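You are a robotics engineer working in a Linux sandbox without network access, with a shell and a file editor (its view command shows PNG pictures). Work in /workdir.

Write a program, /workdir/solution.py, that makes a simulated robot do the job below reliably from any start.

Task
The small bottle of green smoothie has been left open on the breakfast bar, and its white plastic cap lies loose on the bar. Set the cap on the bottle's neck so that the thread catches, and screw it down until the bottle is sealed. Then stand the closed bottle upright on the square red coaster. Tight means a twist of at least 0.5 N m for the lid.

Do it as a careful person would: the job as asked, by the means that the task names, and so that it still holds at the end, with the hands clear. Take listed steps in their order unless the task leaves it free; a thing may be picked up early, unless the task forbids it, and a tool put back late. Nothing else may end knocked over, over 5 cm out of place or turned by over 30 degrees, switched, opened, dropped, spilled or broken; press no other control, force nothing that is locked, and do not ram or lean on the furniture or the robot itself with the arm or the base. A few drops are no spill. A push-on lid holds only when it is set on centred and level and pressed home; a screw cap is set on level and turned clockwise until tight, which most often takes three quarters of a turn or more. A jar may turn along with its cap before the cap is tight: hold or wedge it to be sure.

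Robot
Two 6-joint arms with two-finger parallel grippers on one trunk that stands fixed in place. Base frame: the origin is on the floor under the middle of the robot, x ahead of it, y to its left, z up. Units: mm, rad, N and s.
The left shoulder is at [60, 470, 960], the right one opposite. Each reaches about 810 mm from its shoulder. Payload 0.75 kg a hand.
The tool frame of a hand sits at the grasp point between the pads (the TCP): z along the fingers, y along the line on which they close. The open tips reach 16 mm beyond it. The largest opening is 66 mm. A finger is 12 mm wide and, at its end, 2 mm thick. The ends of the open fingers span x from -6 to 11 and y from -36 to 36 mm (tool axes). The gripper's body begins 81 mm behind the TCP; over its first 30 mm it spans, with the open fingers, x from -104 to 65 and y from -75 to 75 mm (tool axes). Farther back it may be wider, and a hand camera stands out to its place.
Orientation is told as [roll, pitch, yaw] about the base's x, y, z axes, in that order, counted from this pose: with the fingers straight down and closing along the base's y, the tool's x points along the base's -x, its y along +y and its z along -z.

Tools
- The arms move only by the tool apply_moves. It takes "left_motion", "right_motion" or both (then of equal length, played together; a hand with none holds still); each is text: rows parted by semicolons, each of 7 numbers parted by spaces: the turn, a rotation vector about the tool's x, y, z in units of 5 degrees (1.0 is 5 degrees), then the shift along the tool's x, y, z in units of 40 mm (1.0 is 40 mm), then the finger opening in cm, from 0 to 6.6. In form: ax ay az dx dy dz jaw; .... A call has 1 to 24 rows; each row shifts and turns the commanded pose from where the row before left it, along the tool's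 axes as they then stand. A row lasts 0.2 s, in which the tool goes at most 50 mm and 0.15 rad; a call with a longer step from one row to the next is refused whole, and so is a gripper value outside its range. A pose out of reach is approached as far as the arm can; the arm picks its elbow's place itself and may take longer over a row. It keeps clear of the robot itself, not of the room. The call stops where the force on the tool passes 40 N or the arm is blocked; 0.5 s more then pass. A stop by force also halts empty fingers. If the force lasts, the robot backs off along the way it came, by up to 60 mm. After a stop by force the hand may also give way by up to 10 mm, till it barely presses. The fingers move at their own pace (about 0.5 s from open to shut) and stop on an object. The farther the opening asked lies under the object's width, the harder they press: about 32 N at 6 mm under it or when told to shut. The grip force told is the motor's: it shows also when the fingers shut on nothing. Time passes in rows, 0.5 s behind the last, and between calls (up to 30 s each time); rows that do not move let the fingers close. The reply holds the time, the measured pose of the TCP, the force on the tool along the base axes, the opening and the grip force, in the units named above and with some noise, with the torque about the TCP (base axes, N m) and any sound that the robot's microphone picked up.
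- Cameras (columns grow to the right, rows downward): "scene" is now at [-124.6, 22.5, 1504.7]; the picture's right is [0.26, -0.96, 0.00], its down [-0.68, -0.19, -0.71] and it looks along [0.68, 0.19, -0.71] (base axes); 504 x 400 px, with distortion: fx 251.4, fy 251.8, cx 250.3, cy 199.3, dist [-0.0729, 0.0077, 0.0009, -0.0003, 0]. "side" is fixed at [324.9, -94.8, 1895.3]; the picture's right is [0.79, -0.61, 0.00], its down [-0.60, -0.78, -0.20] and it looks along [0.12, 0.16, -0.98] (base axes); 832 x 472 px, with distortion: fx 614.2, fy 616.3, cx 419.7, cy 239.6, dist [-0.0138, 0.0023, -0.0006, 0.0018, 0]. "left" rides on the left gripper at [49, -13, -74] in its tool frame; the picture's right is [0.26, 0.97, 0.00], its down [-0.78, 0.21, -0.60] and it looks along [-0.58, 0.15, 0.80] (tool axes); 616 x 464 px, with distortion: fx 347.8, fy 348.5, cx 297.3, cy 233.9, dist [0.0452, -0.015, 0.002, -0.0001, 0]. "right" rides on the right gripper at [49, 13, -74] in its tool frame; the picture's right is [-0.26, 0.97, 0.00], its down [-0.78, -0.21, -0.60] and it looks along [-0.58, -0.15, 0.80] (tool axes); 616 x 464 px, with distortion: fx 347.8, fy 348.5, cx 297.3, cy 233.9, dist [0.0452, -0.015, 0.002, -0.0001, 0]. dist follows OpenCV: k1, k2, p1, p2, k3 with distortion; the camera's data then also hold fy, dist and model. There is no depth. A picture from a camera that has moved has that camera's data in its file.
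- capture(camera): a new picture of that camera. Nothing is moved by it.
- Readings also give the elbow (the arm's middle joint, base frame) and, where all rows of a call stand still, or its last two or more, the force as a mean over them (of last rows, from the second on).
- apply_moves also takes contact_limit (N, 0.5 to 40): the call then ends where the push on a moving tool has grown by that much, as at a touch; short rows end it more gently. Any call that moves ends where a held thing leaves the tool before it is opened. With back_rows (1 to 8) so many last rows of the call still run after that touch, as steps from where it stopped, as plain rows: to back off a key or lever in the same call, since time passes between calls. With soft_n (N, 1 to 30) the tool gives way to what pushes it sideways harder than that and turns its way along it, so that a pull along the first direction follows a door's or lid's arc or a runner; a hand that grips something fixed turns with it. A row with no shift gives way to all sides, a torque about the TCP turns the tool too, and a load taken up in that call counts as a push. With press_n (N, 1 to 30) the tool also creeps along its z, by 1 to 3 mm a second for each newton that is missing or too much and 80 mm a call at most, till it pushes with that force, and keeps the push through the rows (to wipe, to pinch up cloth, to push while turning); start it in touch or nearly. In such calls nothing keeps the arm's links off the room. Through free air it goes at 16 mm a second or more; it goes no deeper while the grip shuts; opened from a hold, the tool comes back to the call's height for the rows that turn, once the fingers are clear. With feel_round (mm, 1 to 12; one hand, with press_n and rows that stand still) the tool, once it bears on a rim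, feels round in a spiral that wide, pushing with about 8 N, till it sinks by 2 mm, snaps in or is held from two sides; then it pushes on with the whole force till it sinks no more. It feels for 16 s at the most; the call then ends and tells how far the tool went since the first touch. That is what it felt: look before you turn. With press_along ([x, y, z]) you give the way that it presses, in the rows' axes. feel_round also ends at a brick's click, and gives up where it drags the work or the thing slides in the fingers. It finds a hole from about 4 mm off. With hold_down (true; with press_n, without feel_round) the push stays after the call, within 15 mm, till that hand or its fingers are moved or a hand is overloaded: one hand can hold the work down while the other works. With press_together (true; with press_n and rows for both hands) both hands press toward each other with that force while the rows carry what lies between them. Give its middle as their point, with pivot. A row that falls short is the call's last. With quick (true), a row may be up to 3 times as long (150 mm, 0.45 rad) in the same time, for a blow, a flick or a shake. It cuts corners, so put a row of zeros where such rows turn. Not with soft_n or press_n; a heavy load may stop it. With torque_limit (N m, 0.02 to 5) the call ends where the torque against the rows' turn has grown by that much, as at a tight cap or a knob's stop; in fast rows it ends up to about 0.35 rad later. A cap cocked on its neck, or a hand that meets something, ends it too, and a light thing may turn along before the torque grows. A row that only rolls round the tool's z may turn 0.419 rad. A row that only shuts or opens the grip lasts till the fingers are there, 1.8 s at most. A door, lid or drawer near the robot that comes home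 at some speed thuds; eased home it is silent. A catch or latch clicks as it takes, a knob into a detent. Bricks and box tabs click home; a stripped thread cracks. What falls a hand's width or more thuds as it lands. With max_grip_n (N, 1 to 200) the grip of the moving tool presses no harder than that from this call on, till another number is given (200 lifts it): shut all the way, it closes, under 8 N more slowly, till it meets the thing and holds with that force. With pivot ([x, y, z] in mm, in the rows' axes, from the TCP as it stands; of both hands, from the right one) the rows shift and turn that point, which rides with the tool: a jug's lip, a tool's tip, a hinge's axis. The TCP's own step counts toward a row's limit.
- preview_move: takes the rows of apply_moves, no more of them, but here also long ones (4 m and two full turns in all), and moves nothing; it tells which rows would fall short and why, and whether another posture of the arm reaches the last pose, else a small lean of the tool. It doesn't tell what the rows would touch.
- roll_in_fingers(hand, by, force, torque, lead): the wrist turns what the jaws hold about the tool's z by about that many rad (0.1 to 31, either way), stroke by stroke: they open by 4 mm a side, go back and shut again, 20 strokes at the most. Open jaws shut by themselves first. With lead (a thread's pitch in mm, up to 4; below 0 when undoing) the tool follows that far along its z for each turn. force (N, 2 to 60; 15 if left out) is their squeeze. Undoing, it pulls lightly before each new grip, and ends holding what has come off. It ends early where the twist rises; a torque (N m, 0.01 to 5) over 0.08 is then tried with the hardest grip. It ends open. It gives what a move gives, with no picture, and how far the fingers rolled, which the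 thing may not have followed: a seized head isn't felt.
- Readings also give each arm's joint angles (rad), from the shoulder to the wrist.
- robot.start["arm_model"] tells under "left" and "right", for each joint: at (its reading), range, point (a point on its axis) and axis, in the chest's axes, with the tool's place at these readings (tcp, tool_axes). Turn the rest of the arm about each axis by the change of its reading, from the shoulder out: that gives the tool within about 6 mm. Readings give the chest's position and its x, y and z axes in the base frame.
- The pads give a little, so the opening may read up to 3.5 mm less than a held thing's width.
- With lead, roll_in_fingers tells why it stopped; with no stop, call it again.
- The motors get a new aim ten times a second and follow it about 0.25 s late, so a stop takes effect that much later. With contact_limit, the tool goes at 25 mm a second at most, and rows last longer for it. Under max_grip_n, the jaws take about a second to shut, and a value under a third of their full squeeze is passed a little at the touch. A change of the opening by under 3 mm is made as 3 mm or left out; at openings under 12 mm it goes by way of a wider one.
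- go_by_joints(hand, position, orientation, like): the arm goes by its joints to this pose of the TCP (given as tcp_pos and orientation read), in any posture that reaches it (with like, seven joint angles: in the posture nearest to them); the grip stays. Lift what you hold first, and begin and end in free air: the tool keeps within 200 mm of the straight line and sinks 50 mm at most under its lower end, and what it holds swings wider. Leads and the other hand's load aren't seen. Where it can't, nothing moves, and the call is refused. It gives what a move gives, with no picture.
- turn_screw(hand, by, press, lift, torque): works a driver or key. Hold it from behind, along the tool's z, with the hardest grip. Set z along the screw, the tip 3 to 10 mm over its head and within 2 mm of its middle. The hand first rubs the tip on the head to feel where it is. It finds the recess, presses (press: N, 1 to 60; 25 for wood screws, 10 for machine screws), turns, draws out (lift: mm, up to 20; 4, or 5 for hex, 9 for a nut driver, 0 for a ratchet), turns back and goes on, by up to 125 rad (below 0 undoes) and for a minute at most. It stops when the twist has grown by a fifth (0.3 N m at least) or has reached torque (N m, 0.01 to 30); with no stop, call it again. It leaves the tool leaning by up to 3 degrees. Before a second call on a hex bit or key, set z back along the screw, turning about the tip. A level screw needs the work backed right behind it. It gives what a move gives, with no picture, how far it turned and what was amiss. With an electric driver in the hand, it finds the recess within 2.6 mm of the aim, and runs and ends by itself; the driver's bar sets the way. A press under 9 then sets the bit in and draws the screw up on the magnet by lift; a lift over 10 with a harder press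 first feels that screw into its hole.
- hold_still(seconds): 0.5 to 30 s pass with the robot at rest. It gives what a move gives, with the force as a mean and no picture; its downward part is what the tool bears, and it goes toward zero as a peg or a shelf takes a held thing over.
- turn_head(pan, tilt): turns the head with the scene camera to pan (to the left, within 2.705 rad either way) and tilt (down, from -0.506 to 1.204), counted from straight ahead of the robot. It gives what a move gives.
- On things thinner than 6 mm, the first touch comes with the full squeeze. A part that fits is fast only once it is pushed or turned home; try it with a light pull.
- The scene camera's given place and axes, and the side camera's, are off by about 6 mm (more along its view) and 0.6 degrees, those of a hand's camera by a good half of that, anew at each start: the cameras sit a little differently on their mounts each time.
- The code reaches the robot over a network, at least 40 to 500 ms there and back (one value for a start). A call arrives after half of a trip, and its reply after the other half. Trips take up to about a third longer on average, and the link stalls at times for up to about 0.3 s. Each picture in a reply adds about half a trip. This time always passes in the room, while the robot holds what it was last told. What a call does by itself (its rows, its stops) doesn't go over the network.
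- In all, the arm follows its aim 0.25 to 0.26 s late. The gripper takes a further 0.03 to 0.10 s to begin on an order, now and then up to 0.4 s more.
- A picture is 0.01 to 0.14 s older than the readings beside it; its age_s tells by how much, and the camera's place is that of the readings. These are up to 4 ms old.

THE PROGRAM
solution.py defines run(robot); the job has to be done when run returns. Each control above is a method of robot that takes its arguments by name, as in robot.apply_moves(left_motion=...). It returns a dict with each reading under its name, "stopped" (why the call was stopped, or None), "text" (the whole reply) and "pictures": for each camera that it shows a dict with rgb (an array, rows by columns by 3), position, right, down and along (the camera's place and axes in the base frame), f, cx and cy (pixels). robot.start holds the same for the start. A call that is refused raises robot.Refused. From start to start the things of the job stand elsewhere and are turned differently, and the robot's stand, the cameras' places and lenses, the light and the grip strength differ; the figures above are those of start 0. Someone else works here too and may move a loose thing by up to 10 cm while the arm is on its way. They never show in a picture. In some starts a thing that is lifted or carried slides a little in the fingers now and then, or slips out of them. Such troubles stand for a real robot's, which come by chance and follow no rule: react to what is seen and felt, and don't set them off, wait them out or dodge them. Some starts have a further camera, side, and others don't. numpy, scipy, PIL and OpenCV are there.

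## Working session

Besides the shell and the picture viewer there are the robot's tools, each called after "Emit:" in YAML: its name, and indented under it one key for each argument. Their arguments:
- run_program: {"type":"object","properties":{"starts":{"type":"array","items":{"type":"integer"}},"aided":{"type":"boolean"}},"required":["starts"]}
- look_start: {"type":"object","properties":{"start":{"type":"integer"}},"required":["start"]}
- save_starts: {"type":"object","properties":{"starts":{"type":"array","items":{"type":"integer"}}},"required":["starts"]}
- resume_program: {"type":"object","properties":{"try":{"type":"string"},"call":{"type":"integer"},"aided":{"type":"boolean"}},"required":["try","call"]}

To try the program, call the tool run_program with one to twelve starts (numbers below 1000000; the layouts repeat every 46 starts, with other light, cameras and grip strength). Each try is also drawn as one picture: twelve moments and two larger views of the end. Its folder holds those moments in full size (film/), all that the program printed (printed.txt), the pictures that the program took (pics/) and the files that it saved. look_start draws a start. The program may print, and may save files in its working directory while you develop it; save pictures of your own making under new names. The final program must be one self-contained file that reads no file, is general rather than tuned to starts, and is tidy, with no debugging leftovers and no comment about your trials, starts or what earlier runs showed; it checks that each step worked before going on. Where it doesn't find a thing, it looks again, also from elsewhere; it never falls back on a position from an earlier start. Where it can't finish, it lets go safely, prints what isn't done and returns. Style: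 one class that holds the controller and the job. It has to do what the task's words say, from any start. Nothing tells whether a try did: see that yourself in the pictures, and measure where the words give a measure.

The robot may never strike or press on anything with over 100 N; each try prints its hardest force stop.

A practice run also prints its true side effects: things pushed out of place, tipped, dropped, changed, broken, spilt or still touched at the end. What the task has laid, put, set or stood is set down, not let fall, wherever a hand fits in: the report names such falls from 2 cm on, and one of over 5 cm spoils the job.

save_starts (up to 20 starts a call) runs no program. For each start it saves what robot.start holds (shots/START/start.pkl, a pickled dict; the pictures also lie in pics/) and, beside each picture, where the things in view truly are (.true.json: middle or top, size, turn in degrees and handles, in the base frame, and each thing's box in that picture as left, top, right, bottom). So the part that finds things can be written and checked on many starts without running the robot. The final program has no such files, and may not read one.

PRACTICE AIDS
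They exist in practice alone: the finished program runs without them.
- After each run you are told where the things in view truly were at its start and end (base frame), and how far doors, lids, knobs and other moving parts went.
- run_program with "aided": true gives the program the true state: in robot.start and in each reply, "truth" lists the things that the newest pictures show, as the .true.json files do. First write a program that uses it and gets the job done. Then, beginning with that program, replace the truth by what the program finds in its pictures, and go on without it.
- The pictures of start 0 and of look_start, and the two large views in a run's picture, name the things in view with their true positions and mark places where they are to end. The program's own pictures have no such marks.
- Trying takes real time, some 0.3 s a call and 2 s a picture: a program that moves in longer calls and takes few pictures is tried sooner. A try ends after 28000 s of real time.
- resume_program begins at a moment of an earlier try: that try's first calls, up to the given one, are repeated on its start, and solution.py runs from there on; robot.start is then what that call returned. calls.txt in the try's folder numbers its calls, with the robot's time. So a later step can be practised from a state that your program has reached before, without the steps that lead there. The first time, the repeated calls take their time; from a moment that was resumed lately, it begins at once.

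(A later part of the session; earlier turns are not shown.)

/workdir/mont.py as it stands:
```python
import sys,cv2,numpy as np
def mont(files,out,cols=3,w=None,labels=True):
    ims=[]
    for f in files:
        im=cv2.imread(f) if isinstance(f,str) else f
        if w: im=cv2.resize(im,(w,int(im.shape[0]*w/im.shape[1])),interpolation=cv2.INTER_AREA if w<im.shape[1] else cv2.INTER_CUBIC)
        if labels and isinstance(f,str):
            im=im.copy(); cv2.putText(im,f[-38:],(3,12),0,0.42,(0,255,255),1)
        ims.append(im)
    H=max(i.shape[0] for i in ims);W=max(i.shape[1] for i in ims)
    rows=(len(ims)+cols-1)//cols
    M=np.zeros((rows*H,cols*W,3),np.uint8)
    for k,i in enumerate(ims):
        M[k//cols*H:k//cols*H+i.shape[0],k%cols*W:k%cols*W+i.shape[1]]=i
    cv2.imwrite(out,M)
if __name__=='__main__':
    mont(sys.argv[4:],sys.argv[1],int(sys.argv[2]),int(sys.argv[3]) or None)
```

View /workdir/tmp/m.png

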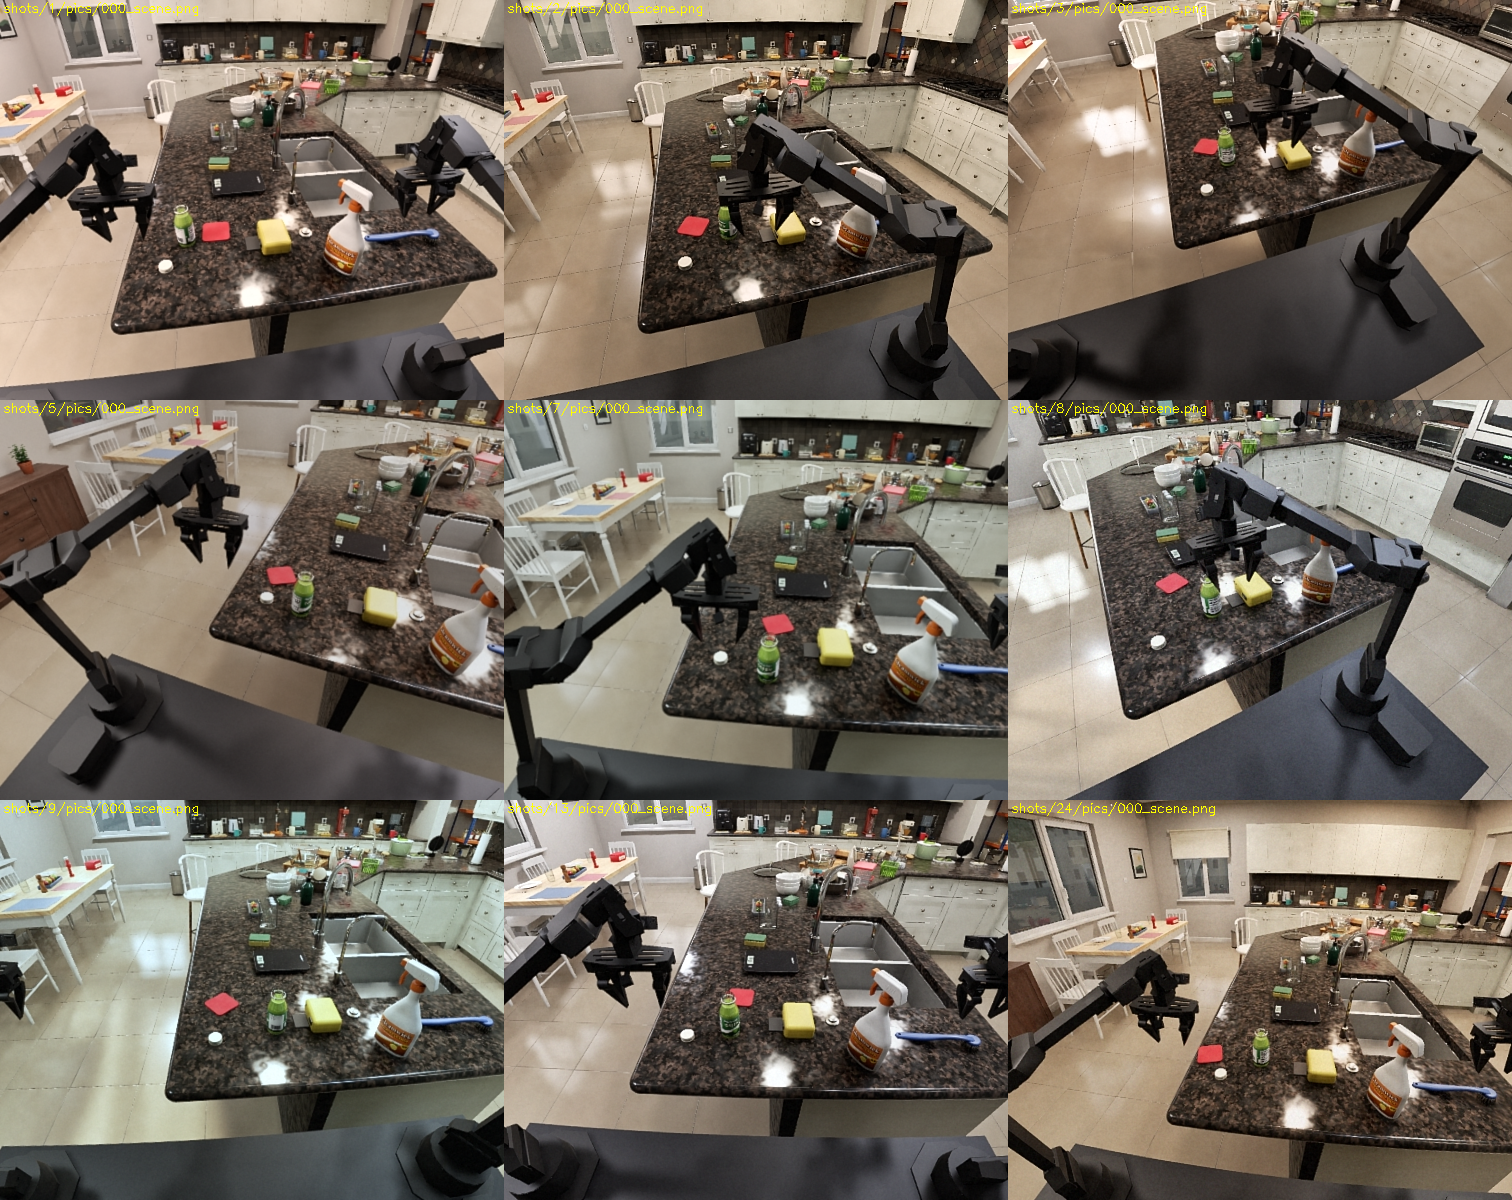

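View /workdir/tmp/m2.png

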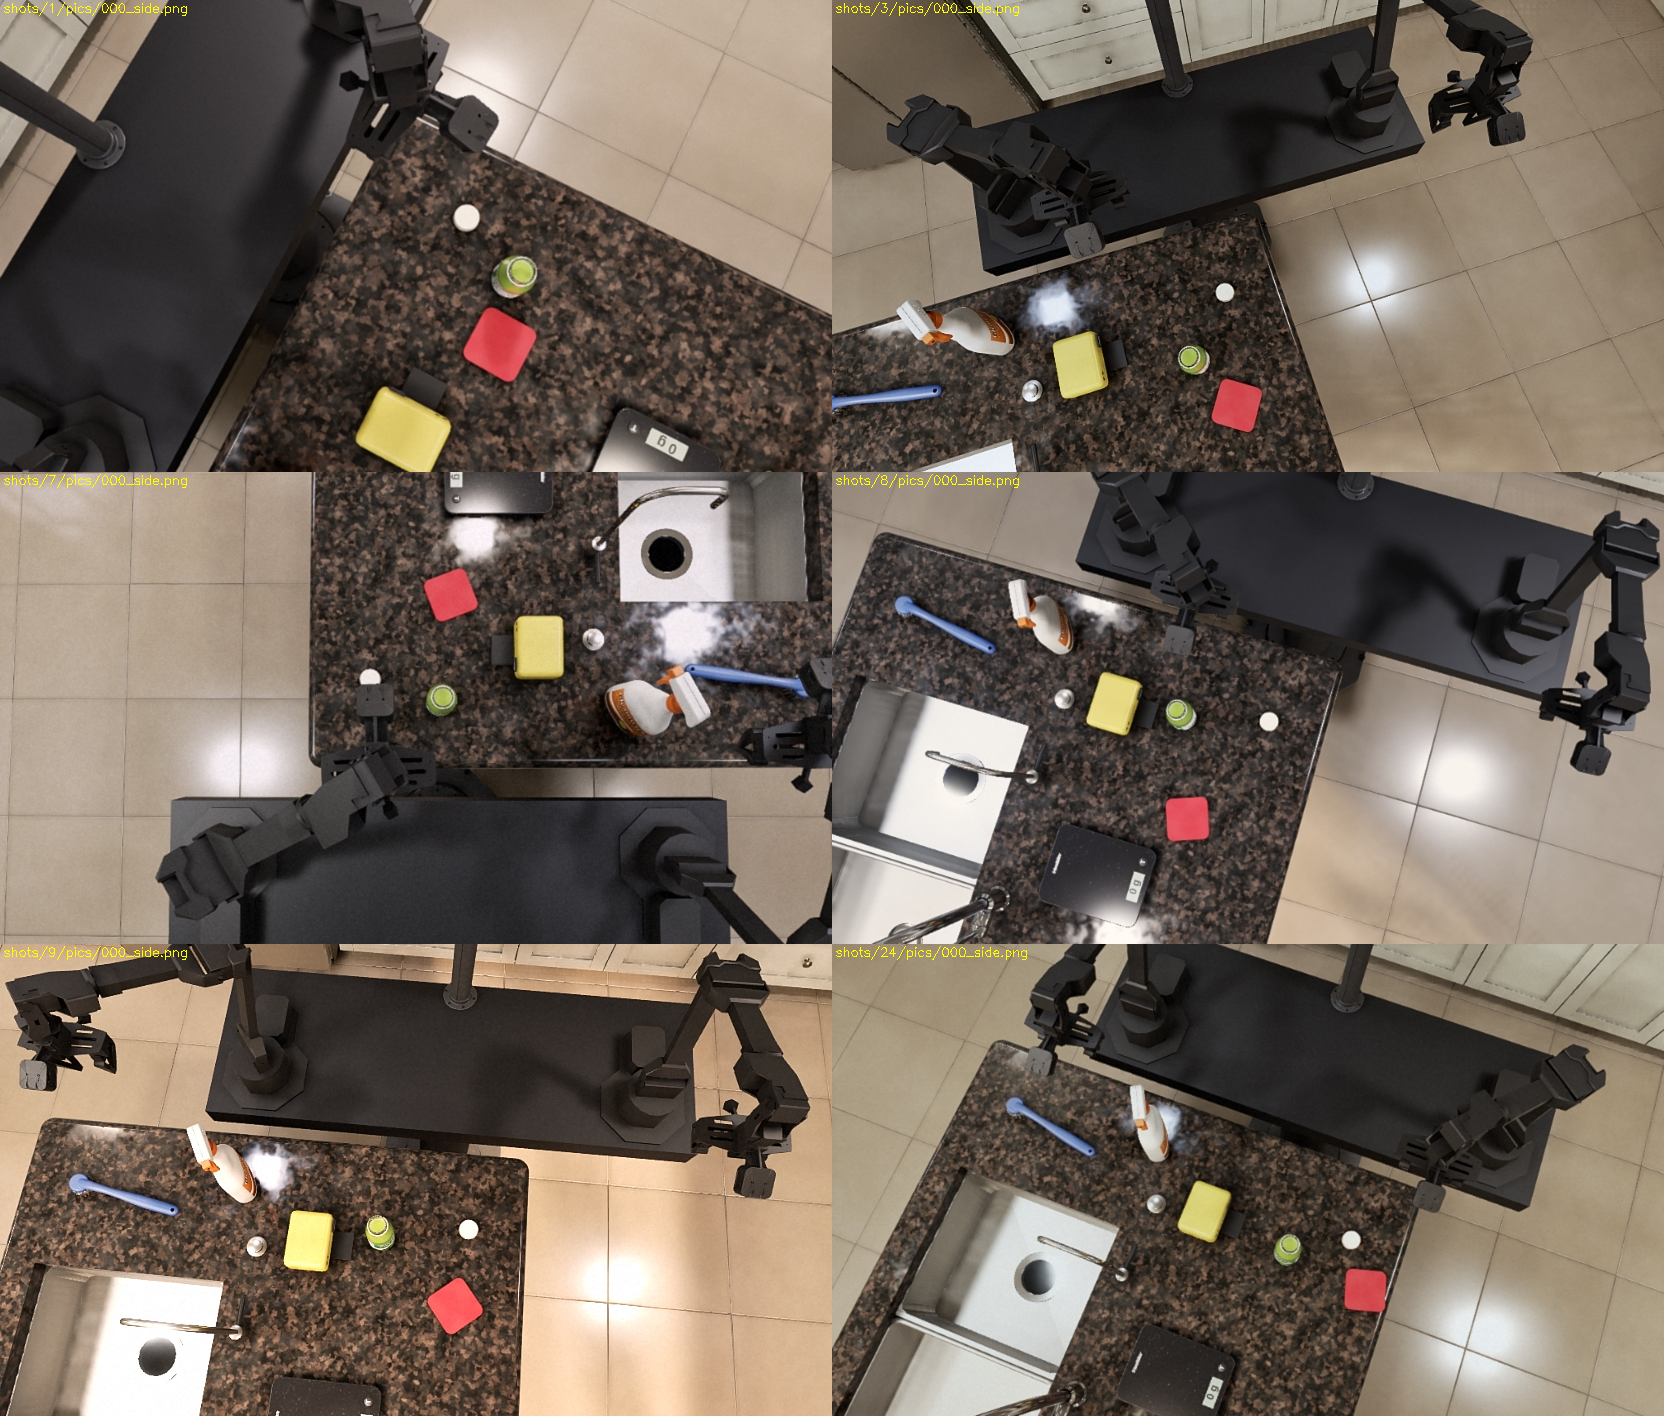

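```bash
cd /workdir; cat > solution.py <<'E'
import numpy as np, pickle, time
def run(robot):
    print([m for m in dir(robot) if not m.startswith('_')])
    def show(tag,r):
        print('---',tag, list(r['pictures']) if 'pictures' in r else None, r.get('stopped')); print(r['text'])
    r=robot.apply_moves(left_motion="0 0 0 0 0 0 6.6"); show('zero',r)
    print([k for k in r])
    r=robot.apply_moves(left_motion="0 0 0 0 0 0 6.6"); print(r['left_tcp_pos'],r['left_orientation'],r['time_s'])
    r=robot.apply_moves(left_motion="0 0 0 -1 1 0 6.6;0 0 0 -1 1 0 6.6"); print(r['left_tcp_pos'],r['left_orientation'],r['time_s'])
    for i in range(3):
        r=robot.apply_moves(left_motion="0 0 0 0 0 0 6.6"); print(r['left_tcp_pos'],r['left_orientation'],r['time_s'])
    for i in range(6):
        r=robot.apply_moves(left_motion="0 0 0 0 0.025 0 6.6"); print('y+1',r['left_tcp_pos'],r['left_orientation'],r['left_contact_force'],r['time_s'])
    for i in range(6):
        r=robot.apply_moves(left_motion="0 0 0 0 0 0.025 6.6"); print('z-1',r['left_tcp_pos'],r['left_orientation'],r['left_contact_force'],r['time_s'])
    for i in range(6):
        r=robot.apply_moves(left_motion="0 0 0 0 0 -0.025 6.6"); print('z+1',r['left_tcp_pos'],r['left_orientation'],r['left_contact_force'],r['time_s'])
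    r=robot.preview_move(left_motion="0 0 0 -10 0 0 6.6"); show('preview',r); print([k for k in r])
    r=robot.capture(camera='left'); show('cap',r); print([k for k in r])
    r=robot.turn_head(pan=0.0,tilt=0.8); show('head',r)
    r=robot.hold_still(seconds=0.5); show('hold',r)
E
```

```text
(no output)
```

Emit:
run_program:
  starts: [0]
  aided: true

```text
start 0: the program crashed; ended at 2 s after 3 calls; force stops 0; side effects: none; picture: runs/003_start0/film.png
truly, at the start (base frame, mm): smoothie bottle middle [438.0, -52.0, 989.0], turned -144.0 degrees; coaster middle [653.0, 87.0, 918.0], turned -14.0 degrees; spray bottle trigger middle [452.0, -382.0, 1140.0], turned to -0.0 degrees (shut 0.0, open 20.0); lid middle [480.0, 110.0, 922.0], turned 180.0 degrees; print button middle [505.0, -177.0, 951.0], slid to -0.0 (shut 0.0, open 2.0); spray bottle middle [420.0, -400.0, 1050.0], turned -150.0 degrees; date labeler middle [540.0, -203.0, 940.0], turned 180.0 degrees; disposer button middle [560.0, -340.0, 928.0], slid to -0.0 (shut 0.0, open 5.0)
truly, at the end (base frame, mm): smoothie bottle middle [438.0, -52.0, 989.0], turned -144.0 degrees; coaster middle [653.0, 87.0, 918.0], turned -14.0 degrees; spray bottle trigger middle [452.0, -382.0, 1140.0], turned to -0.0 degrees (shut 0.0, open 20.0); lid middle [480.0, 110.0, 922.0], turned 180.0 degrees; print button middle [505.0, -177.0, 951.0], slid to -0.0 (shut 0.0, open 2.0); spray bottle middle [420.0, -400.0, 1050.0], turned -150.0 degrees; date labeler middle [540.0, -203.0, 940.0], turned 180.0 degrees; disposer button middle [560.0, -340.0, 928.0], slid to -0.0 (shut 0.0, open 5.0)
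truly, parts that move: spray bottle trigger turns from 0 (shut) to 20 (open) degrees: -0 at the start, -0 to -0 on the way, -0 at the end; print button slides from 0 (shut) to 2 (open) mm: -0 at the start, -0 to -0 on the way, -0 at the end; disposer button slides from 0 (shut) to 5 (open) mm: -0 at the start, -0 to -0 on the way, -0 at the end
['Refused', 'start']
--- zero [] None
time_s: 0.8
left_tcp_pos: [274.2, 97.5, 1169.0]
left_orientation: [0.014, 0.004, 0.0]
left_contact_force: [-3.7, 7.4, -7.7]
left_mean force: [-2.24, 4.34, -5.02]
left_moment: [-0.31, -0.1, -0.01]
left_opening: 66.0
left_gripper_force: 0.1
left_joint angles: [1.051, 0.431, 0.0, 0.572, -0.003, 2.152, 1.049]
left_elbow: [149.1, 314.1, 1207.9]
right_tcp_pos: [262.4, -123.7, 1168.4]
right_orientation: [-0.01, 0.003, 0.0]
right_contact_force: [4.9, 7.2, 7.4]
right_mean force: [5.4, 8.93, 9.09]
right_moment: [-0.31, 0.19, -0.04]
right_opening: 66.0
right_gripper_force: 0.0
right_joint angles: [1.042, 0.26, 0.0, 0.85, 0.0, 2.044, 1.04]
right_elbow: [128.1, -354.1, 1234.9]
left joints allow a turn about the tool's z of: [4.014, -1.92]
chest position: [-0.0, -0.0, 959.9]
chest axes: [[1.0, 0.0, 0.0], [0.0, 1.0, 0.0], [0.0, 0.0, 1.0]]
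head pan, tilt: [0.267, 0.787]
['stopped', 'text', 'time_s', 'left_tcp_pos', 'left_orientation', 'left_contact_force', 'left_mean force', 'left_moment', 'left_opening', 'left_gripper_force', 'left_joint angles', 'left_elbow', 'right_tcp_pos', 'right_orientation', 'right_contact_force', 'right_mean force', 'right_moment', 'right_opening', 'right_gripper_force', 'right_joint angles', 'right_elbow', "left joints allow a turn about the tool's z of", 'chest position', 'chest axes', 'head pan, tilt', 'truth', 'pictures']
[274.2, 97.4, 1169.1] [0.014, 0.004, 0.0] 1.8
Traceback (most recent call last):
  File "solution.py", line 9, in run
    r=robot.apply_moves(left_motion="0 0 0 -1 1 0 6.6;0 0 0 -1 1 0 6.6"); print(r['left_tcp_pos'],r['left_orientation'],r['time_s'])
Refused: row 1 steps farther than a row can; nothing moved
```

```bash
cd /workdir; sed -i 's/0 0 0 -1 1 0 6.6;0 0 0 -1 1 0 6.6/0 0 0 -0.8 0.8 0 6.6;0 0 0 -0.8 0.8 0 6.6/' solution.py; ls runs/003_start0 runs/003_start0/*; cat runs/003_start0/calls.txt
```

```text
runs/003_start0/calls.txt
runs/003_start0/film.png
runs/003_start0/printed.txt
runs/003_start0/solution.py

runs/003_start0:
calls.txt
film
film.png
pics
printed.txt
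solution.py

runs/003_start0/film:
00_0s.png
01_0s.png
02_0s.png
03_0s.png
04_0s.png
05_0s.png
06_2s.png
07_2s.png
08_2s.png
09_2s.png
10_2s.png
11_2s.png

runs/003_start0/pics:
000_left.json
000_left.png
000_right.json
000_right.png
000_scene.json
000_scene.png
000_side.json
000_side.png
1 0.8 s apply_moves
2 1.8 s apply_moves
```

Emit:
run_program:
  starts: [0]
  aided: true

```text
start 0: the program ran to its end; ended at 25 s after 28 calls; force stops 0; side effects: none; picture: runs/004_start0/film.png
truly, at the start (base frame, mm): smoothie bottle middle [438.0, -52.0, 989.0], turned -144.0 degrees; coaster middle [653.0, 87.0, 918.0], turned -14.0 degrees; spray bottle trigger middle [452.0, -382.0, 1140.0], turned to -0.0 degrees (shut 0.0, open 20.0); lid middle [480.0, 110.0, 922.0], turned 180.0 degrees; print button middle [505.0, -177.0, 951.0], slid to -0.0 (shut 0.0, open 2.0); spray bottle middle [420.0, -400.0, 1050.0], turned -150.0 degrees; date labeler middle [540.0, -203.0, 940.0], turned 180.0 degrees; disposer button middle [560.0, -340.0, 928.0], slid to -0.0 (shut 0.0, open 5.0)
truly, at the end (base frame, mm): smoothie bottle middle [438.0, -52.0, 989.0], turned -144.0 degrees; coaster middle [653.0, 87.0, 918.0], turned -14.0 degrees; lid middle [480.0, 110.0, 922.0], turned 180.0 degrees; print button middle [505.0, -177.0, 951.0], slid to -0.0 (shut 0.0, open 2.0); spray bottle middle [420.0, -400.0, 1050.0], turned -150.0 degrees; date labeler middle [540.0, -203.0, 940.0], turned 180.0 degrees; disposer button middle [560.0, -340.0, 928.0], slid to -0.0 (shut 0.0, open 5.0)
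truly, parts that move: spray bottle trigger turns from 0 (shut) to 20 (open) degrees: -0 at the start, -0 to -0 on the way, -0 at the end; print button slides from 0 (shut) to 2 (open) mm: -0 at the start, -0 to -0 on the way, -0 at the end; disposer button slides from 0 (shut) to 5 (open) mm: -0 at the start, -0 to -0 on the way, -0 at the end
56.5] [0.028, 0.021, -0.001] [18.6, -19.9, 17.3] 15.6
z-1 [340.9, 163.8, 1155.7] [0.028, 0.021, -0.001] [18.4, -18.8, 17.6] 16.5
z+1 [340.8, 163.8, 1155.7] [0.028, 0.021, -0.001] [13.2, -13.9, 11.5] 17.4
z+1 [340.7, 164.0, 1155.9] [0.028, 0.021, -0.001] [3.4, -3.3, -3.0] 18.3
z+1 [340.0, 164.8, 1157.5] [0.03, 0.023, -0.002] [-5.1, 4.1, -11.9] 19.2
z+1 [339.8, 165.1, 1159.3] [0.026, 0.021, -0.002] [-5.7, 6.0, -13.0] 20.1
z+1 [339.3, 165.7, 1162.1] [0.025, 0.018, -0.002] [-7.3, 8.6, -14.5] 21.0
z+1 [338.8, 165.9, 1164.7] [0.023, 0.016, -0.002] [-8.6, 8.1, -14.6] 21.9
--- preview [] None
left hand would fall short: row 1 (row 1: joint 5 at its end (1 is at the shoulder); short by 361.0 mm and 0.0 rad; no clear posture reaches the last pose from here)
['stopped', 'text', 'left hand would fall short', 'truth', 'pictures']
--- cap ['left'] None
taken
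['stopped', 'text', 'taken', 'truth', 'pictures']
--- head [] None
time_s: 23.8
left_tcp_pos: [338.7, 166.3, 1165.2]
left_orientation: [0.021, 0.016, -0.002]
left_contact_force: [-6.5, 7.5, -12.9]
left_moment: [-0.25, -0.19, -0.04]
left_opening: 66.0
left_gripper_force: 0.1
left_joint angles: [0.829, 0.323, 0.0, 0.764, -0.003, 2.08, 0.826]
left_elbow: [162.9, 358.0, 1224.7]
right_tcp_pos: [261.9, -124.5, 1169.4]
right_orientation: [-0.008, 0.003, 0.002]
right_contact_force: [-7.7, -10.9, -13.5]
right_moment: [0.31, -0.31, -0.01]
right_opening: 66.0
right_gripper_force: 0.1
right_joint angles: [1.042, 0.257, 0.0, 0.85, 0.0, 2.044, 1.04]
right_elbow: [128.1, -354.1, 1234.9]
chest position: [-0.0, -0.0, 959.9]
chest axes: [[1.0, 0.0, 0.0], [0.0, 1.0, 0.0], [0.0, 0.0, 1.0]]
head pan, tilt: [0.0, 0.798]
--- hold [] None
time_s: 25.0
left_tcp_pos: [338.5, 166.1, 1165.6]
left_orientation: [0.017, 0.017, -0.003]
left_contact_force: [-8.6, 8.4, -13.8]
left_mean force: [-8.66, 8.31, -14.01]
left_moment: [-0.18, -0.3, 0.06]
left_opening: 66.0
left_gripper_force: 0.1
left_joint angles: [0.829, 0.323, 0.0, 0.763, 0.002, 2.08, 0.826]
left_elbow: [162.9, 358.0, 1224.7]
right_tcp_pos: [262.0, -124.5, 1169.6]
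right_orientation: [-0.008, 0.003, 0.0]
right_contact_force: [-6.2, -8.7, -9.4]
right_mean force: [-6.02, -9.3, -10.59]
right_moment: [0.21, -0.26, -0.05]
right_opening: 66.0
right_gripper_force: 0.3
right_joint angles: [1.042, 0.257, 0.0, 0.848, 0.0, 2.046, 1.04]
right_elbow: [128.1, -354.1, 1234.9]
chest position: [-0.0, -0.0, 959.9]
chest axes: [[1.0, 0.0, 0.0], [0.0, 1.0, 0.0], [0.0, 0.0, 1.0]]
head pan, tilt: [0.0, 0.798]
```

```bash
cd /workdir; sed -n 25,55p runs/004_start0/printed.txt; ls runs/004_start0/pics
```

```text
head pan, tilt: [0.267, 0.787]
['stopped', 'text', 'time_s', 'left_tcp_pos', 'left_orientation', 'left_contact_force', 'left_mean force', 'left_moment', 'left_opening', 'left_gripper_force', 'left_joint angles', 'left_elbow', 'right_tcp_pos', 'right_orientation', 'right_contact_force', 'right_mean force', 'right_moment', 'right_opening', 'right_gripper_force', 'right_joint angles', 'right_elbow', "left joints allow a turn about the tool's z of", 'chest position', 'chest axes', 'head pan, tilt', 'truth', 'pictures']
[274.2, 97.4, 1169.1] [0.014, 0.004, 0.0] 1.8
[340.7, 155.3, 1161.1] [0.028, 0.021, -0.002] 2.9
[341.3, 156.9, 1161.2] [0.028, 0.021, -0.002] 3.8
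[341.3, 157.0, 1161.2] [0.028, 0.021, -0.002] 4.7
[341.3, 157.2, 1161.2] [0.028, 0.021, -0.002] 5.6
y+1 [341.4, 158.3, 1161.4] [0.028, 0.021, -0.002] [18.1, -20.4, 19.0] 6.5
y+1 [341.3, 159.5, 1161.7] [0.028, 0.021, -0.002] [18.2, -21.0, 18.6] 7.4
y+1 [341.3, 160.7, 1160.9] [0.028, 0.021, -0.002] [18.4, -20.6, 17.8] 8.3
y+1 [341.1, 161.8, 1161.0] [0.028, 0.021, -0.002] [17.8, -20.9, 18.5] 9.2
y+1 [341.2, 162.1, 1161.0] [0.028, 0.021, -0.002] [15.2, -18.7, 15.5] 10.1
y+1 [340.9, 163.2, 1161.8] [0.026, 0.021, -0.002] [18.0, -20.9, 18.6] 11.0
z-1 [340.9, 163.5, 1161.4] [0.026, 0.021, -0.002] [17.1, -20.9, 18.3] 12.0
z-1 [341.1, 163.6, 1159.9] [0.026, 0.021, -0.002] [18.0, -18.9, 18.3] 12.9
z-1 [341.3, 163.2, 1158.3] [0.026, 0.021, -0.002] [19.4, -20.0, 17.8] 13.8
z-1 [340.7, 163.7, 1157.9] [0.026, 0.021, -0.002] [18.0, -20.4, 18.1] 14.7
z-1 [341.0, 163.8, 1156.5] [0.028, 0.021, -0.001] [18.6, -19.9, 17.3] 15.6
z-1 [340.9, 163.8, 1155.7] [0.028, 0.021, -0.001] [18.4, -18.8, 17.6] 16.5
z+1 [340.8, 163.8, 1155.7] [0.028, 0.021, -0.001] [13.2, -13.9, 11.5] 17.4
z+1 [340.7, 164.0, 1155.9] [0.028, 0.021, -0.001] [3.4, -3.3, -3.0] 18.3
z+1 [340.0, 164.8, 1157.5] [0.03, 0.023, -0.002] [-5.1, 4.1, -11.9] 19.2
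z+1 [339.8, 165.1, 1159.3] [0.026, 0.021, -0.002] [-5.7, 6.0, -13.0] 20.1
z+1 [339.3, 165.7, 1162.1] [0.025, 0.018, -0.002] [-7.3, 8.6, -14.5] 21.0
z+1 [338.8, 165.9, 1164.7] [0.023, 0.016, -0.002] [-8.6, 8.1, -14.6] 21.9
--- preview [] None
left hand would fall short: row 1 (row 1: joint 5 at its end (1 is at the shoulder); short by 361.0 mm and 0.0 rad; no clear posture reaches the last pose from here)
['stopped', 'text', 'left hand would fall short', 'truth', 'pictures']
--- cap ['left'] None
taken
['stopped', 'text', 'taken', 'truth', 'pictures']
000_left.json
000_left.png
000_right.json
000_right.png
000_scene.json
000_scene.png
000_side.json
000_side.png
030_left.json
030_left.png
```

```bash
cd /workdir; cat > base.py <<'E'
import numpy as np, pickle, time, cv2
from scipy.spatial.transform import Rotation as Rot
R0=np.diag([-1.,1,-1])
def rv(v): return Rot.from_rotvec(v).as_matrix()
def lg(R): return Rot.from_matrix(R).as_rotvec()
def tool(az,lean):
    "lean: 0 = straight down, pi/2 = level, pointing along azimuth az"
    return rv([0,0,az])@rv([0,-lean,0])@R0
class B:
    def __init__(s,robot):
        s.r=robot; s.last=robot.start; s.cmd={h:s.pose(h) for h in('left','right')}; s.jaw={'left':6.6,'right':6.6}; s.log=[]
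    def pose(s,h):
        return np.array(s.last[h+'_tcp_pos']),Rot.from_euler('xyz',s.last[h+'_orientation']).as_matrix()@R0
    def move(s,h,p,R,jaw=None,step=40,ang=0.12,still=1,**kw):
        if jaw is not None: s.jaw[h]=jaw
        p0,Ra=s.cmd[h]; p=np.array(p,float); w=lg(Ra.T@R)
        n=max(1,int(np.ceil(max(np.linalg.norm(p-p0)/step,np.linalg.norm(w)/ang))))
        rows=[]
        for i in range(n):
            Ri=Ra@rv(w*i/n)
            rows.append(list(w/n/np.radians(5))+list(Ri.T@(p-p0)/n/40)+[s.jaw[h]])
        rows+= [[0]*6+[s.jaw[h]]]*still
        for k in range(0,len(rows),24):
            s.last=s.r.apply_moves(**{h+'_motion':';'.join(' '.join('%.5f'%v for v in r) for r in rows[k:k+24])},**kw)
            if s.last['stopped']:
                print('STOP',s.last['stopped']); s.cmd[h]=s.pose(h); return False
        s.cmd[h]=(p,R); return True
    def snap(s,cam,tag=''):
        c=s.r.capture(camera=cam); pic=c['pictures'][cam]
        s.log.append(dict(cam=cam,tag=tag,pic=pic,read={k:v for k,v in s.last.items() if k not in('pictures','text')},cmd=dict(s.cmd),truth=c.get('truth')))
        return pic
    def rep(s,h,tag=''):
        p,R=s.pose(h); pc,Rc=s.cmd[h]
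        print(tag,h,p,'err',np.round(p-pc,1),np.round(np.degrees(lg(R@Rc.T)),1),'F',s.last[h+'_contact_force'],'q',s.last[h+'_joint angles'],s.last[h+'_opening'])
    def save(s): pickle.dump(s.log,open('log.pkl','wb'))
E
cat > exp.py <<'E'
def run(robot):
    b=B(robot); d=np.radians
    b.snap('side')
    b.move('right',[280,-300,1170],tool(0,0))
    for p,az,ln in [([330,200,1100],0,0),([380,150,1080],-30,0),([380,200,1050],-30,0),([440,160,1000],-40,0),([470,120,980],-40,0),([470,120,980],-70,0),([470,120,980],-10,0),([470,120,980],30,0),
                    ([400,160,1060],-40,0),([380,160,1060],-40,20),([420,140,1040],-40,40),([500,150,1040],-20,40),([480,180,1020],-20,60),([480,180,1000],-20,70),([330,200,1100],0,0)]:
        b.move('left',p,tool(d(az),d(ln)),still=2); b.rep('left'); b.snap('left')
    b.move('left',[300,350,1150],tool(0,0))
    for p,az,ln in [([330,-200,1130],20,0),([350,-180,1080],40,0),([330,-180,1060],45,20),([330,-170,1050],45,40),([350,-150,1030],47,60),([370,-130,1010],47,70),([390,-105,995],47,75)]:
        b.move('right',p,tool(d(az),d(ln)),still=2); b.rep('right'); b.snap('right')
    for j in (5,4,3,2,1,0,6.6):
        b.move('right',*b.cmd['right'],jaw=j,still=3); b.rep('right'); b.snap('right','jaw')
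    b.snap('side'); b.snap('scene')
    b.save()
E
cat base.py exp.py > solution.py
```

```text
(no output)
```

Emit:
run_program:
  starts: [0]
  aided: true

```text
start 0: the program ran to its end; ended at 67 s after 63 calls; force stops 0; side effects: none; picture: runs/005_start0/film.png
truly, at the start (base frame, mm): smoothie bottle middle [438.0, -52.0, 989.0], turned -144.0 degrees; coaster middle [653.0, 87.0, 918.0], turned -14.0 degrees; spray bottle trigger middle [452.0, -382.0, 1140.0], turned to -0.0 degrees (shut 0.0, open 20.0); lid middle [480.0, 110.0, 922.0], turned 180.0 degrees; print button middle [505.0, -177.0, 951.0], slid to -0.0 (shut 0.0, open 2.0); spray bottle middle [420.0, -400.0, 1050.0], turned -150.0 degrees; date labeler middle [540.0, -203.0, 940.0], turned 180.0 degrees; disposer button middle [560.0, -340.0, 928.0], slid to -0.0 (shut 0.0, open 5.0)
truly, at the end (base frame, mm): smoothie bottle middle [438.0, -52.0, 989.0], turned -144.0 degrees; coaster middle [653.0, 87.0, 918.0], turned -14.0 degrees; print button middle [505.0, -177.0, 951.0], slid to -0.0 (shut 0.0, open 2.0); date labeler middle [540.0, -203.0, 940.0], turned 180.0 degrees; spray bottle middle [420.0, -400.0, 1050.0], turned -150.0 degrees; spray bottle trigger middle [452.0, -382.0, 1140.0], turned to -0.0 degrees (shut 0.0, open 20.0); disposer button middle [560.0, -340.0, 928.0], slid to -0.0 (shut 0.0, open 5.0); lid middle [480.0, 110.0, 922.0], turned 180.0 degrees; filter faucet lever middle [695.0, -340.0, 955.0], turned to -0.0 degrees (shut 0.0, open 50.0)
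truly, parts that move: spray bottle trigger turns from 0 (shut) to 20 (open) degrees: -0 at the start, -0 to -0 on the way, -0 at the end; print button slides from 0 (shut) to 2 (open) mm: -0 at the start, -0 to -0 on the way, -0 at the end; disposer button slides from 0 (shut) to 5 (open) mm: -0 at the start, -0 to -0 on the way, -0 at the end; kitchen scale tare button slides from 0 (shut) to 2 (open) mm: -0 at the start, -0 to -0 on the way, -0 at the end; filter faucet lever turns from 0 (shut) to 50 (open) degrees: -0 at the start, -0 to -0 on the way, -0 at the end
, 0.0, 1.515, -0.325, 0.77, 0.524] 66.0
 left [ 481.7  179.9 1010.8] err [ 1.7 -0.1 -9.2] [0.4 0.7 0.6] F [12.0, -10.0, -3.1] q [0.731, 0.084, 0.0, 1.976, -1.332, 0.346, 1.524] 66.0
 left [ 480.6  180.2 1007.2] err [0.6 0.2 7.2] [-0.9 -0.1 -0.1] F [2.4, -0.1, 5.7] q [0.744, 0.103, 0.0, 2.101, -2.171, 0.449, 2.372] 66.0
 left [ 329.   202.3 1101.2] err [-1.   2.3  1.2] [-0.5 -0.1 -0. ] F [-11.8, 10.7, -11.3] q [0.78, 0.075, 0.0, 1.342, 0.005, 1.719, 0.78] 66.0
 right [ 327.7 -203.9 1132.5] err [-2.3 -3.9  2.5] [ 0.3  0.2 -0.2] F [-9.8, -11.5, -9.0] q [0.778, 0.096, 0.0, 1.208, 0.007, 1.838, 0.435] 66.0
 right [ 350.1 -181.9 1084.6] err [ 0.1 -1.9  4.6] [ 0.7 -0.3 -0.4] F [2.3, 0.7, 7.0] q [0.78, 0.168, 0.0, 1.274, 0.005, 1.688, 0.089] 66.0
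 right [ 331.2 -179.3 1053.5] err [ 1.2  0.7 -6.5] [-0.6  1.1 -0.3] F [11.3, 10.1, 4.5] q [0.824, -0.086, 0.0, 1.728, -0.009, 1.171, 0.045] 66.0
 right [ 331.9 -169.9 1044.9] err [ 1.9  0.1 -5.1] [-0.5  0.8  0.1] F [9.6, 8.8, 2.4] q [0.855, -0.241, 0.0, 2.032, -0.065, 0.67, 0.106] 66.0
 right [ 348.8 -150.4 1035.7] err [-1.2 -0.4  5.7] [ 0.3 -0.2  0.2] F [-0.3, 0.4, 8.7] q [0.843, -0.237, 0.0, 2.262, -0.225, 0.065, 0.234] 66.0
 right [ 351.1 -149.  1034.1] err [-18.9 -19.   24.1] [-6.2  6.1  0.3] F [-1.0, 2.2, 7.9] q [0.838, -0.227, 0.0, 2.267, -0.267, 0.033, 0.276] 66.0
 right [ 351.7 -148.2 1033. ] err [-38.3 -43.2  38. ] [-9.8  9.4  0.4] F [-2.8, -0.9, 4.2] q [0.838, -0.222, 0.0, 2.267, -0.271, 0.026, 0.279] 66.0
 right [ 351.8 -148.  1033.1] err [-38.2 -43.   38.1] [-9.6  9.3  0.5] F [-2.6, 1.0, 5.0] q [0.838, -0.222, 0.0, 2.269, -0.274, 0.019, 0.283] 50.0
 right [ 351.9 -147.9 1033.1] err [-38.1 -42.9  38.1] [-9.4  9.3  0.6] F [-2.1, 0.9, 6.1] q [0.836, -0.22, 0.0, 2.271, -0.272, 0.014, 0.283] 40.0
 right [ 351.5 -148.4 1031.7] err [-38.5 -43.4  36.7] [-9.6  9.5  0.4] F [-3.7, -3.4, 0.6] q [0.838, -0.22, 0.0, 2.271, -0.271, 0.019, 0.281] 30.0
 right [ 351.7 -148.6 1031.5] err [-38.3 -43.6  36.5] [-9.6  9.5  0.4] F [-1.4, 0.8, 4.0] q [0.836, -0.22, 0.0, 2.272, -0.262, 0.019, 0.272] 20.0
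 right [ 351.5 -148.6 1031.3] err [-38.5 -43.6  36.3] [-9.6  9.6  0.5] F [-1.0, 0.9, 4.5] q [0.836, -0.22, 0.0, 2.272, -0.26, 0.017, 0.272] 10.0
 right [ 351.5 -148.7 1031. ] err [-38.5 -43.7  36. ] [-9.6  9.6  0.5] F [-3.2, -1.6, 4.2] q [0.836, -0.22, 0.0, 2.272, -0.262, 0.017, 0.272] 0.0
 right [ 351.5 -148.6 1030.8] err [-38.5 -43.6  35.8] [-9.5  9.7  0.3] F [-2.3, -1.9, 1.4] q [0.836, -0.218, 0.0, 2.272, -0.264, 0.017, 0.278] 65.9
```

```bash
cd /workdir; head -15 runs/005_start0/printed.txt; ls runs/005_start0 ; P=runs/005_start0/pics; ls $P/*.png | tr '\n' ' '; python3 mont.py tmp/m.png 4 480 $(ls $P/*left.png | tail -n +2 | head -16)
```

```text
 left [ 332.3  198.2 1093.1] err [ 2.3 -1.8 -6.9] [0.5 0.9 0.1] F [12.7, -13.7, 9.9] q [0.782, 0.106, 0.0, 1.326, 0.005, 1.726, 0.782] 66.0
 left [ 378.7  151.3 1083.1] err [-1.3  1.3  3.1] [-0.6  0.   0.3] F [-15.9, 13.3, -9.8] q [0.782, 0.337, 0.0, 1.035, 0.007, 1.765, 0.264] 66.0
 left [ 381.1  197.5 1041.3] err [ 1.1 -2.5 -8.7] [0.4 1.2 0.2] F [15.4, -14.8, 6.6] q [0.7, 0.227, 0.0, 1.339, 0.009, 1.599, 0.18] 66.0
 left [ 436.4  162.4 1001.1] err [-3.6  2.4  1.1] [-0.5  0.2  0.2] F [-17.5, 13.5, -5.6] q [0.682, 0.457, 0.0, 1.121, 0.009, 1.564, -0.014] 66.0
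 left [467.4 123.  980.7] err [-2.6  3.   0.7] [-0.6  0.1  0.1] F [-22.7, 20.0, -8.6] q [0.703, 0.681, 0.0, 0.806, 0.009, 1.651, 0.007] 66.0
 left [468.5 121.1 981.4] err [-1.5  1.1  1.4] [-0.5  0.2  0.3] F [-23.9, 20.8, -9.1] q [0.703, 0.696, 0.0, 0.777, 0.01, 1.667, -0.513] 66.0
 left [469.8 120.5 980.4] err [-0.2  0.5  0.4] [-0.4  0.2 -0.2] F [-16.8, 15.1, -8.0] q [0.703, 0.705, 0.0, 0.766, 0.007, 1.67, 0.525] 66.0
 left [469.8 120.4 982.5] err [-0.2  0.4  2.5] [-0.4  0.2 -0.3] F [-22.7, 19.8, -8.3] q [0.703, 0.705, 0.0, 0.757, 0.009, 1.677, 1.223] 66.0
 left [ 404.4  157.4 1049.9] err [  4.4  -2.6 -10.1] [0.5 0.8 0.5] F [19.0, -15.9, 7.3] q [0.735, 0.396, 0.0, 1.056, 0.003, 1.707, 0.045] 66.0
 left [ 381.2  159.2 1053.3] err [ 1.2 -0.8 -6.7] [0.4 0.9 0.3] F [14.5, -12.0, 6.6] q [0.78, 0.077, 0.0, 1.534, -0.026, 1.199, 0.093] 66.0
 left [ 421.1  137.5 1031.4] err [ 1.1 -2.5 -8.6] [0.3 0.8 0. ] F [12.5, -12.9, 3.5] q [0.757, 0.047, 0.0, 1.761, -0.056, 0.653, 0.094] 66.0
 left [ 497.3  151.  1040.5] err [-2.7  1.   0.5] [-0.6 -0.  -0. ] F [-11.6, 10.2, -5.5] q [0.712, 0.215, 0.0, 1.515, -0.325, 0.77, 0.524] 66.0
 left [ 481.7  179.9 1010.8] err [ 1.7 -0.1 -9.2] [0.4 0.7 0.6] F [12.0, -10.0, -3.1] q [0.731, 0.084, 0.0, 1.976, -1.332, 0.346, 1.524] 66.0
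 left [ 480.6  180.2 1007.2] err [0.6 0.2 7.2] [-0.9 -0.1 -0.1] F [2.4, -0.1, 5.7] q [0.744, 0.103, 0.0, 2.101, -2.171, 0.449, 2.372] 66.0
 left [ 329.   202.3 1101.2] err [-1.   2.3  1.2] [-0.5 -0.1 -0. ] F [-11.8, 10.7, -11.3] q [0.78, 0.075, 0.0, 1.342, 0.005, 1.719, 0.78] 66.0
calls.txt
film
film.png
log.pkl
pics
printed.txt
solution.py
runs/005_start0/pics/000_left.png runs/005_start0/pics/000_right.png runs/005_start0/pics/000_scene.png runs/005_start0/pics/000_side.png runs/005_start0/pics/001_side.png runs/005_start0/pics/004_left.png runs/005_start0/pics/007_left.png runs/005_start0/pics/009_left.png runs/005_start0/pics/011_left.png runs/005_start0/pics/014_left.png runs/005_start0/pics/016_left.png runs/005_start0/pics/019_left.png runs/005_start0/pics/021_left.png runs/005_start0/pics/024_left.png runs/005_start0/pics/026_left.png runs/005_start0/pics/028_left.png runs/005_start0/pics/031_left.png runs/005_start0/pics/033_left.png runs/005_start0/pics/035_left.png runs/005_start0/pics/038_left.png runs/005_start0/pics/041_right.png runs/005_start0/pics/044_right.png runs/005_start0/pics/046_right.png runs/005_start0/pics/048_right.png runs/005_start0/pics/051_right.png runs/005_start0/pics/053_right.png runs/005_start0/pics/055_right.png runs/005_start0/pics/057_right.png runs/005_start0/pics/060_right.png runs/005_start0/pics/062_right.png runs/005_start0/pics/064_right.png runs/005_start0/pics/067_right.png runs/005_start0/pics/069_right.png runs/005_start0/pics/071_right.png runs/005_start0/pics/072_side.png runs/005_start0/pics/073_scene.png 
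```

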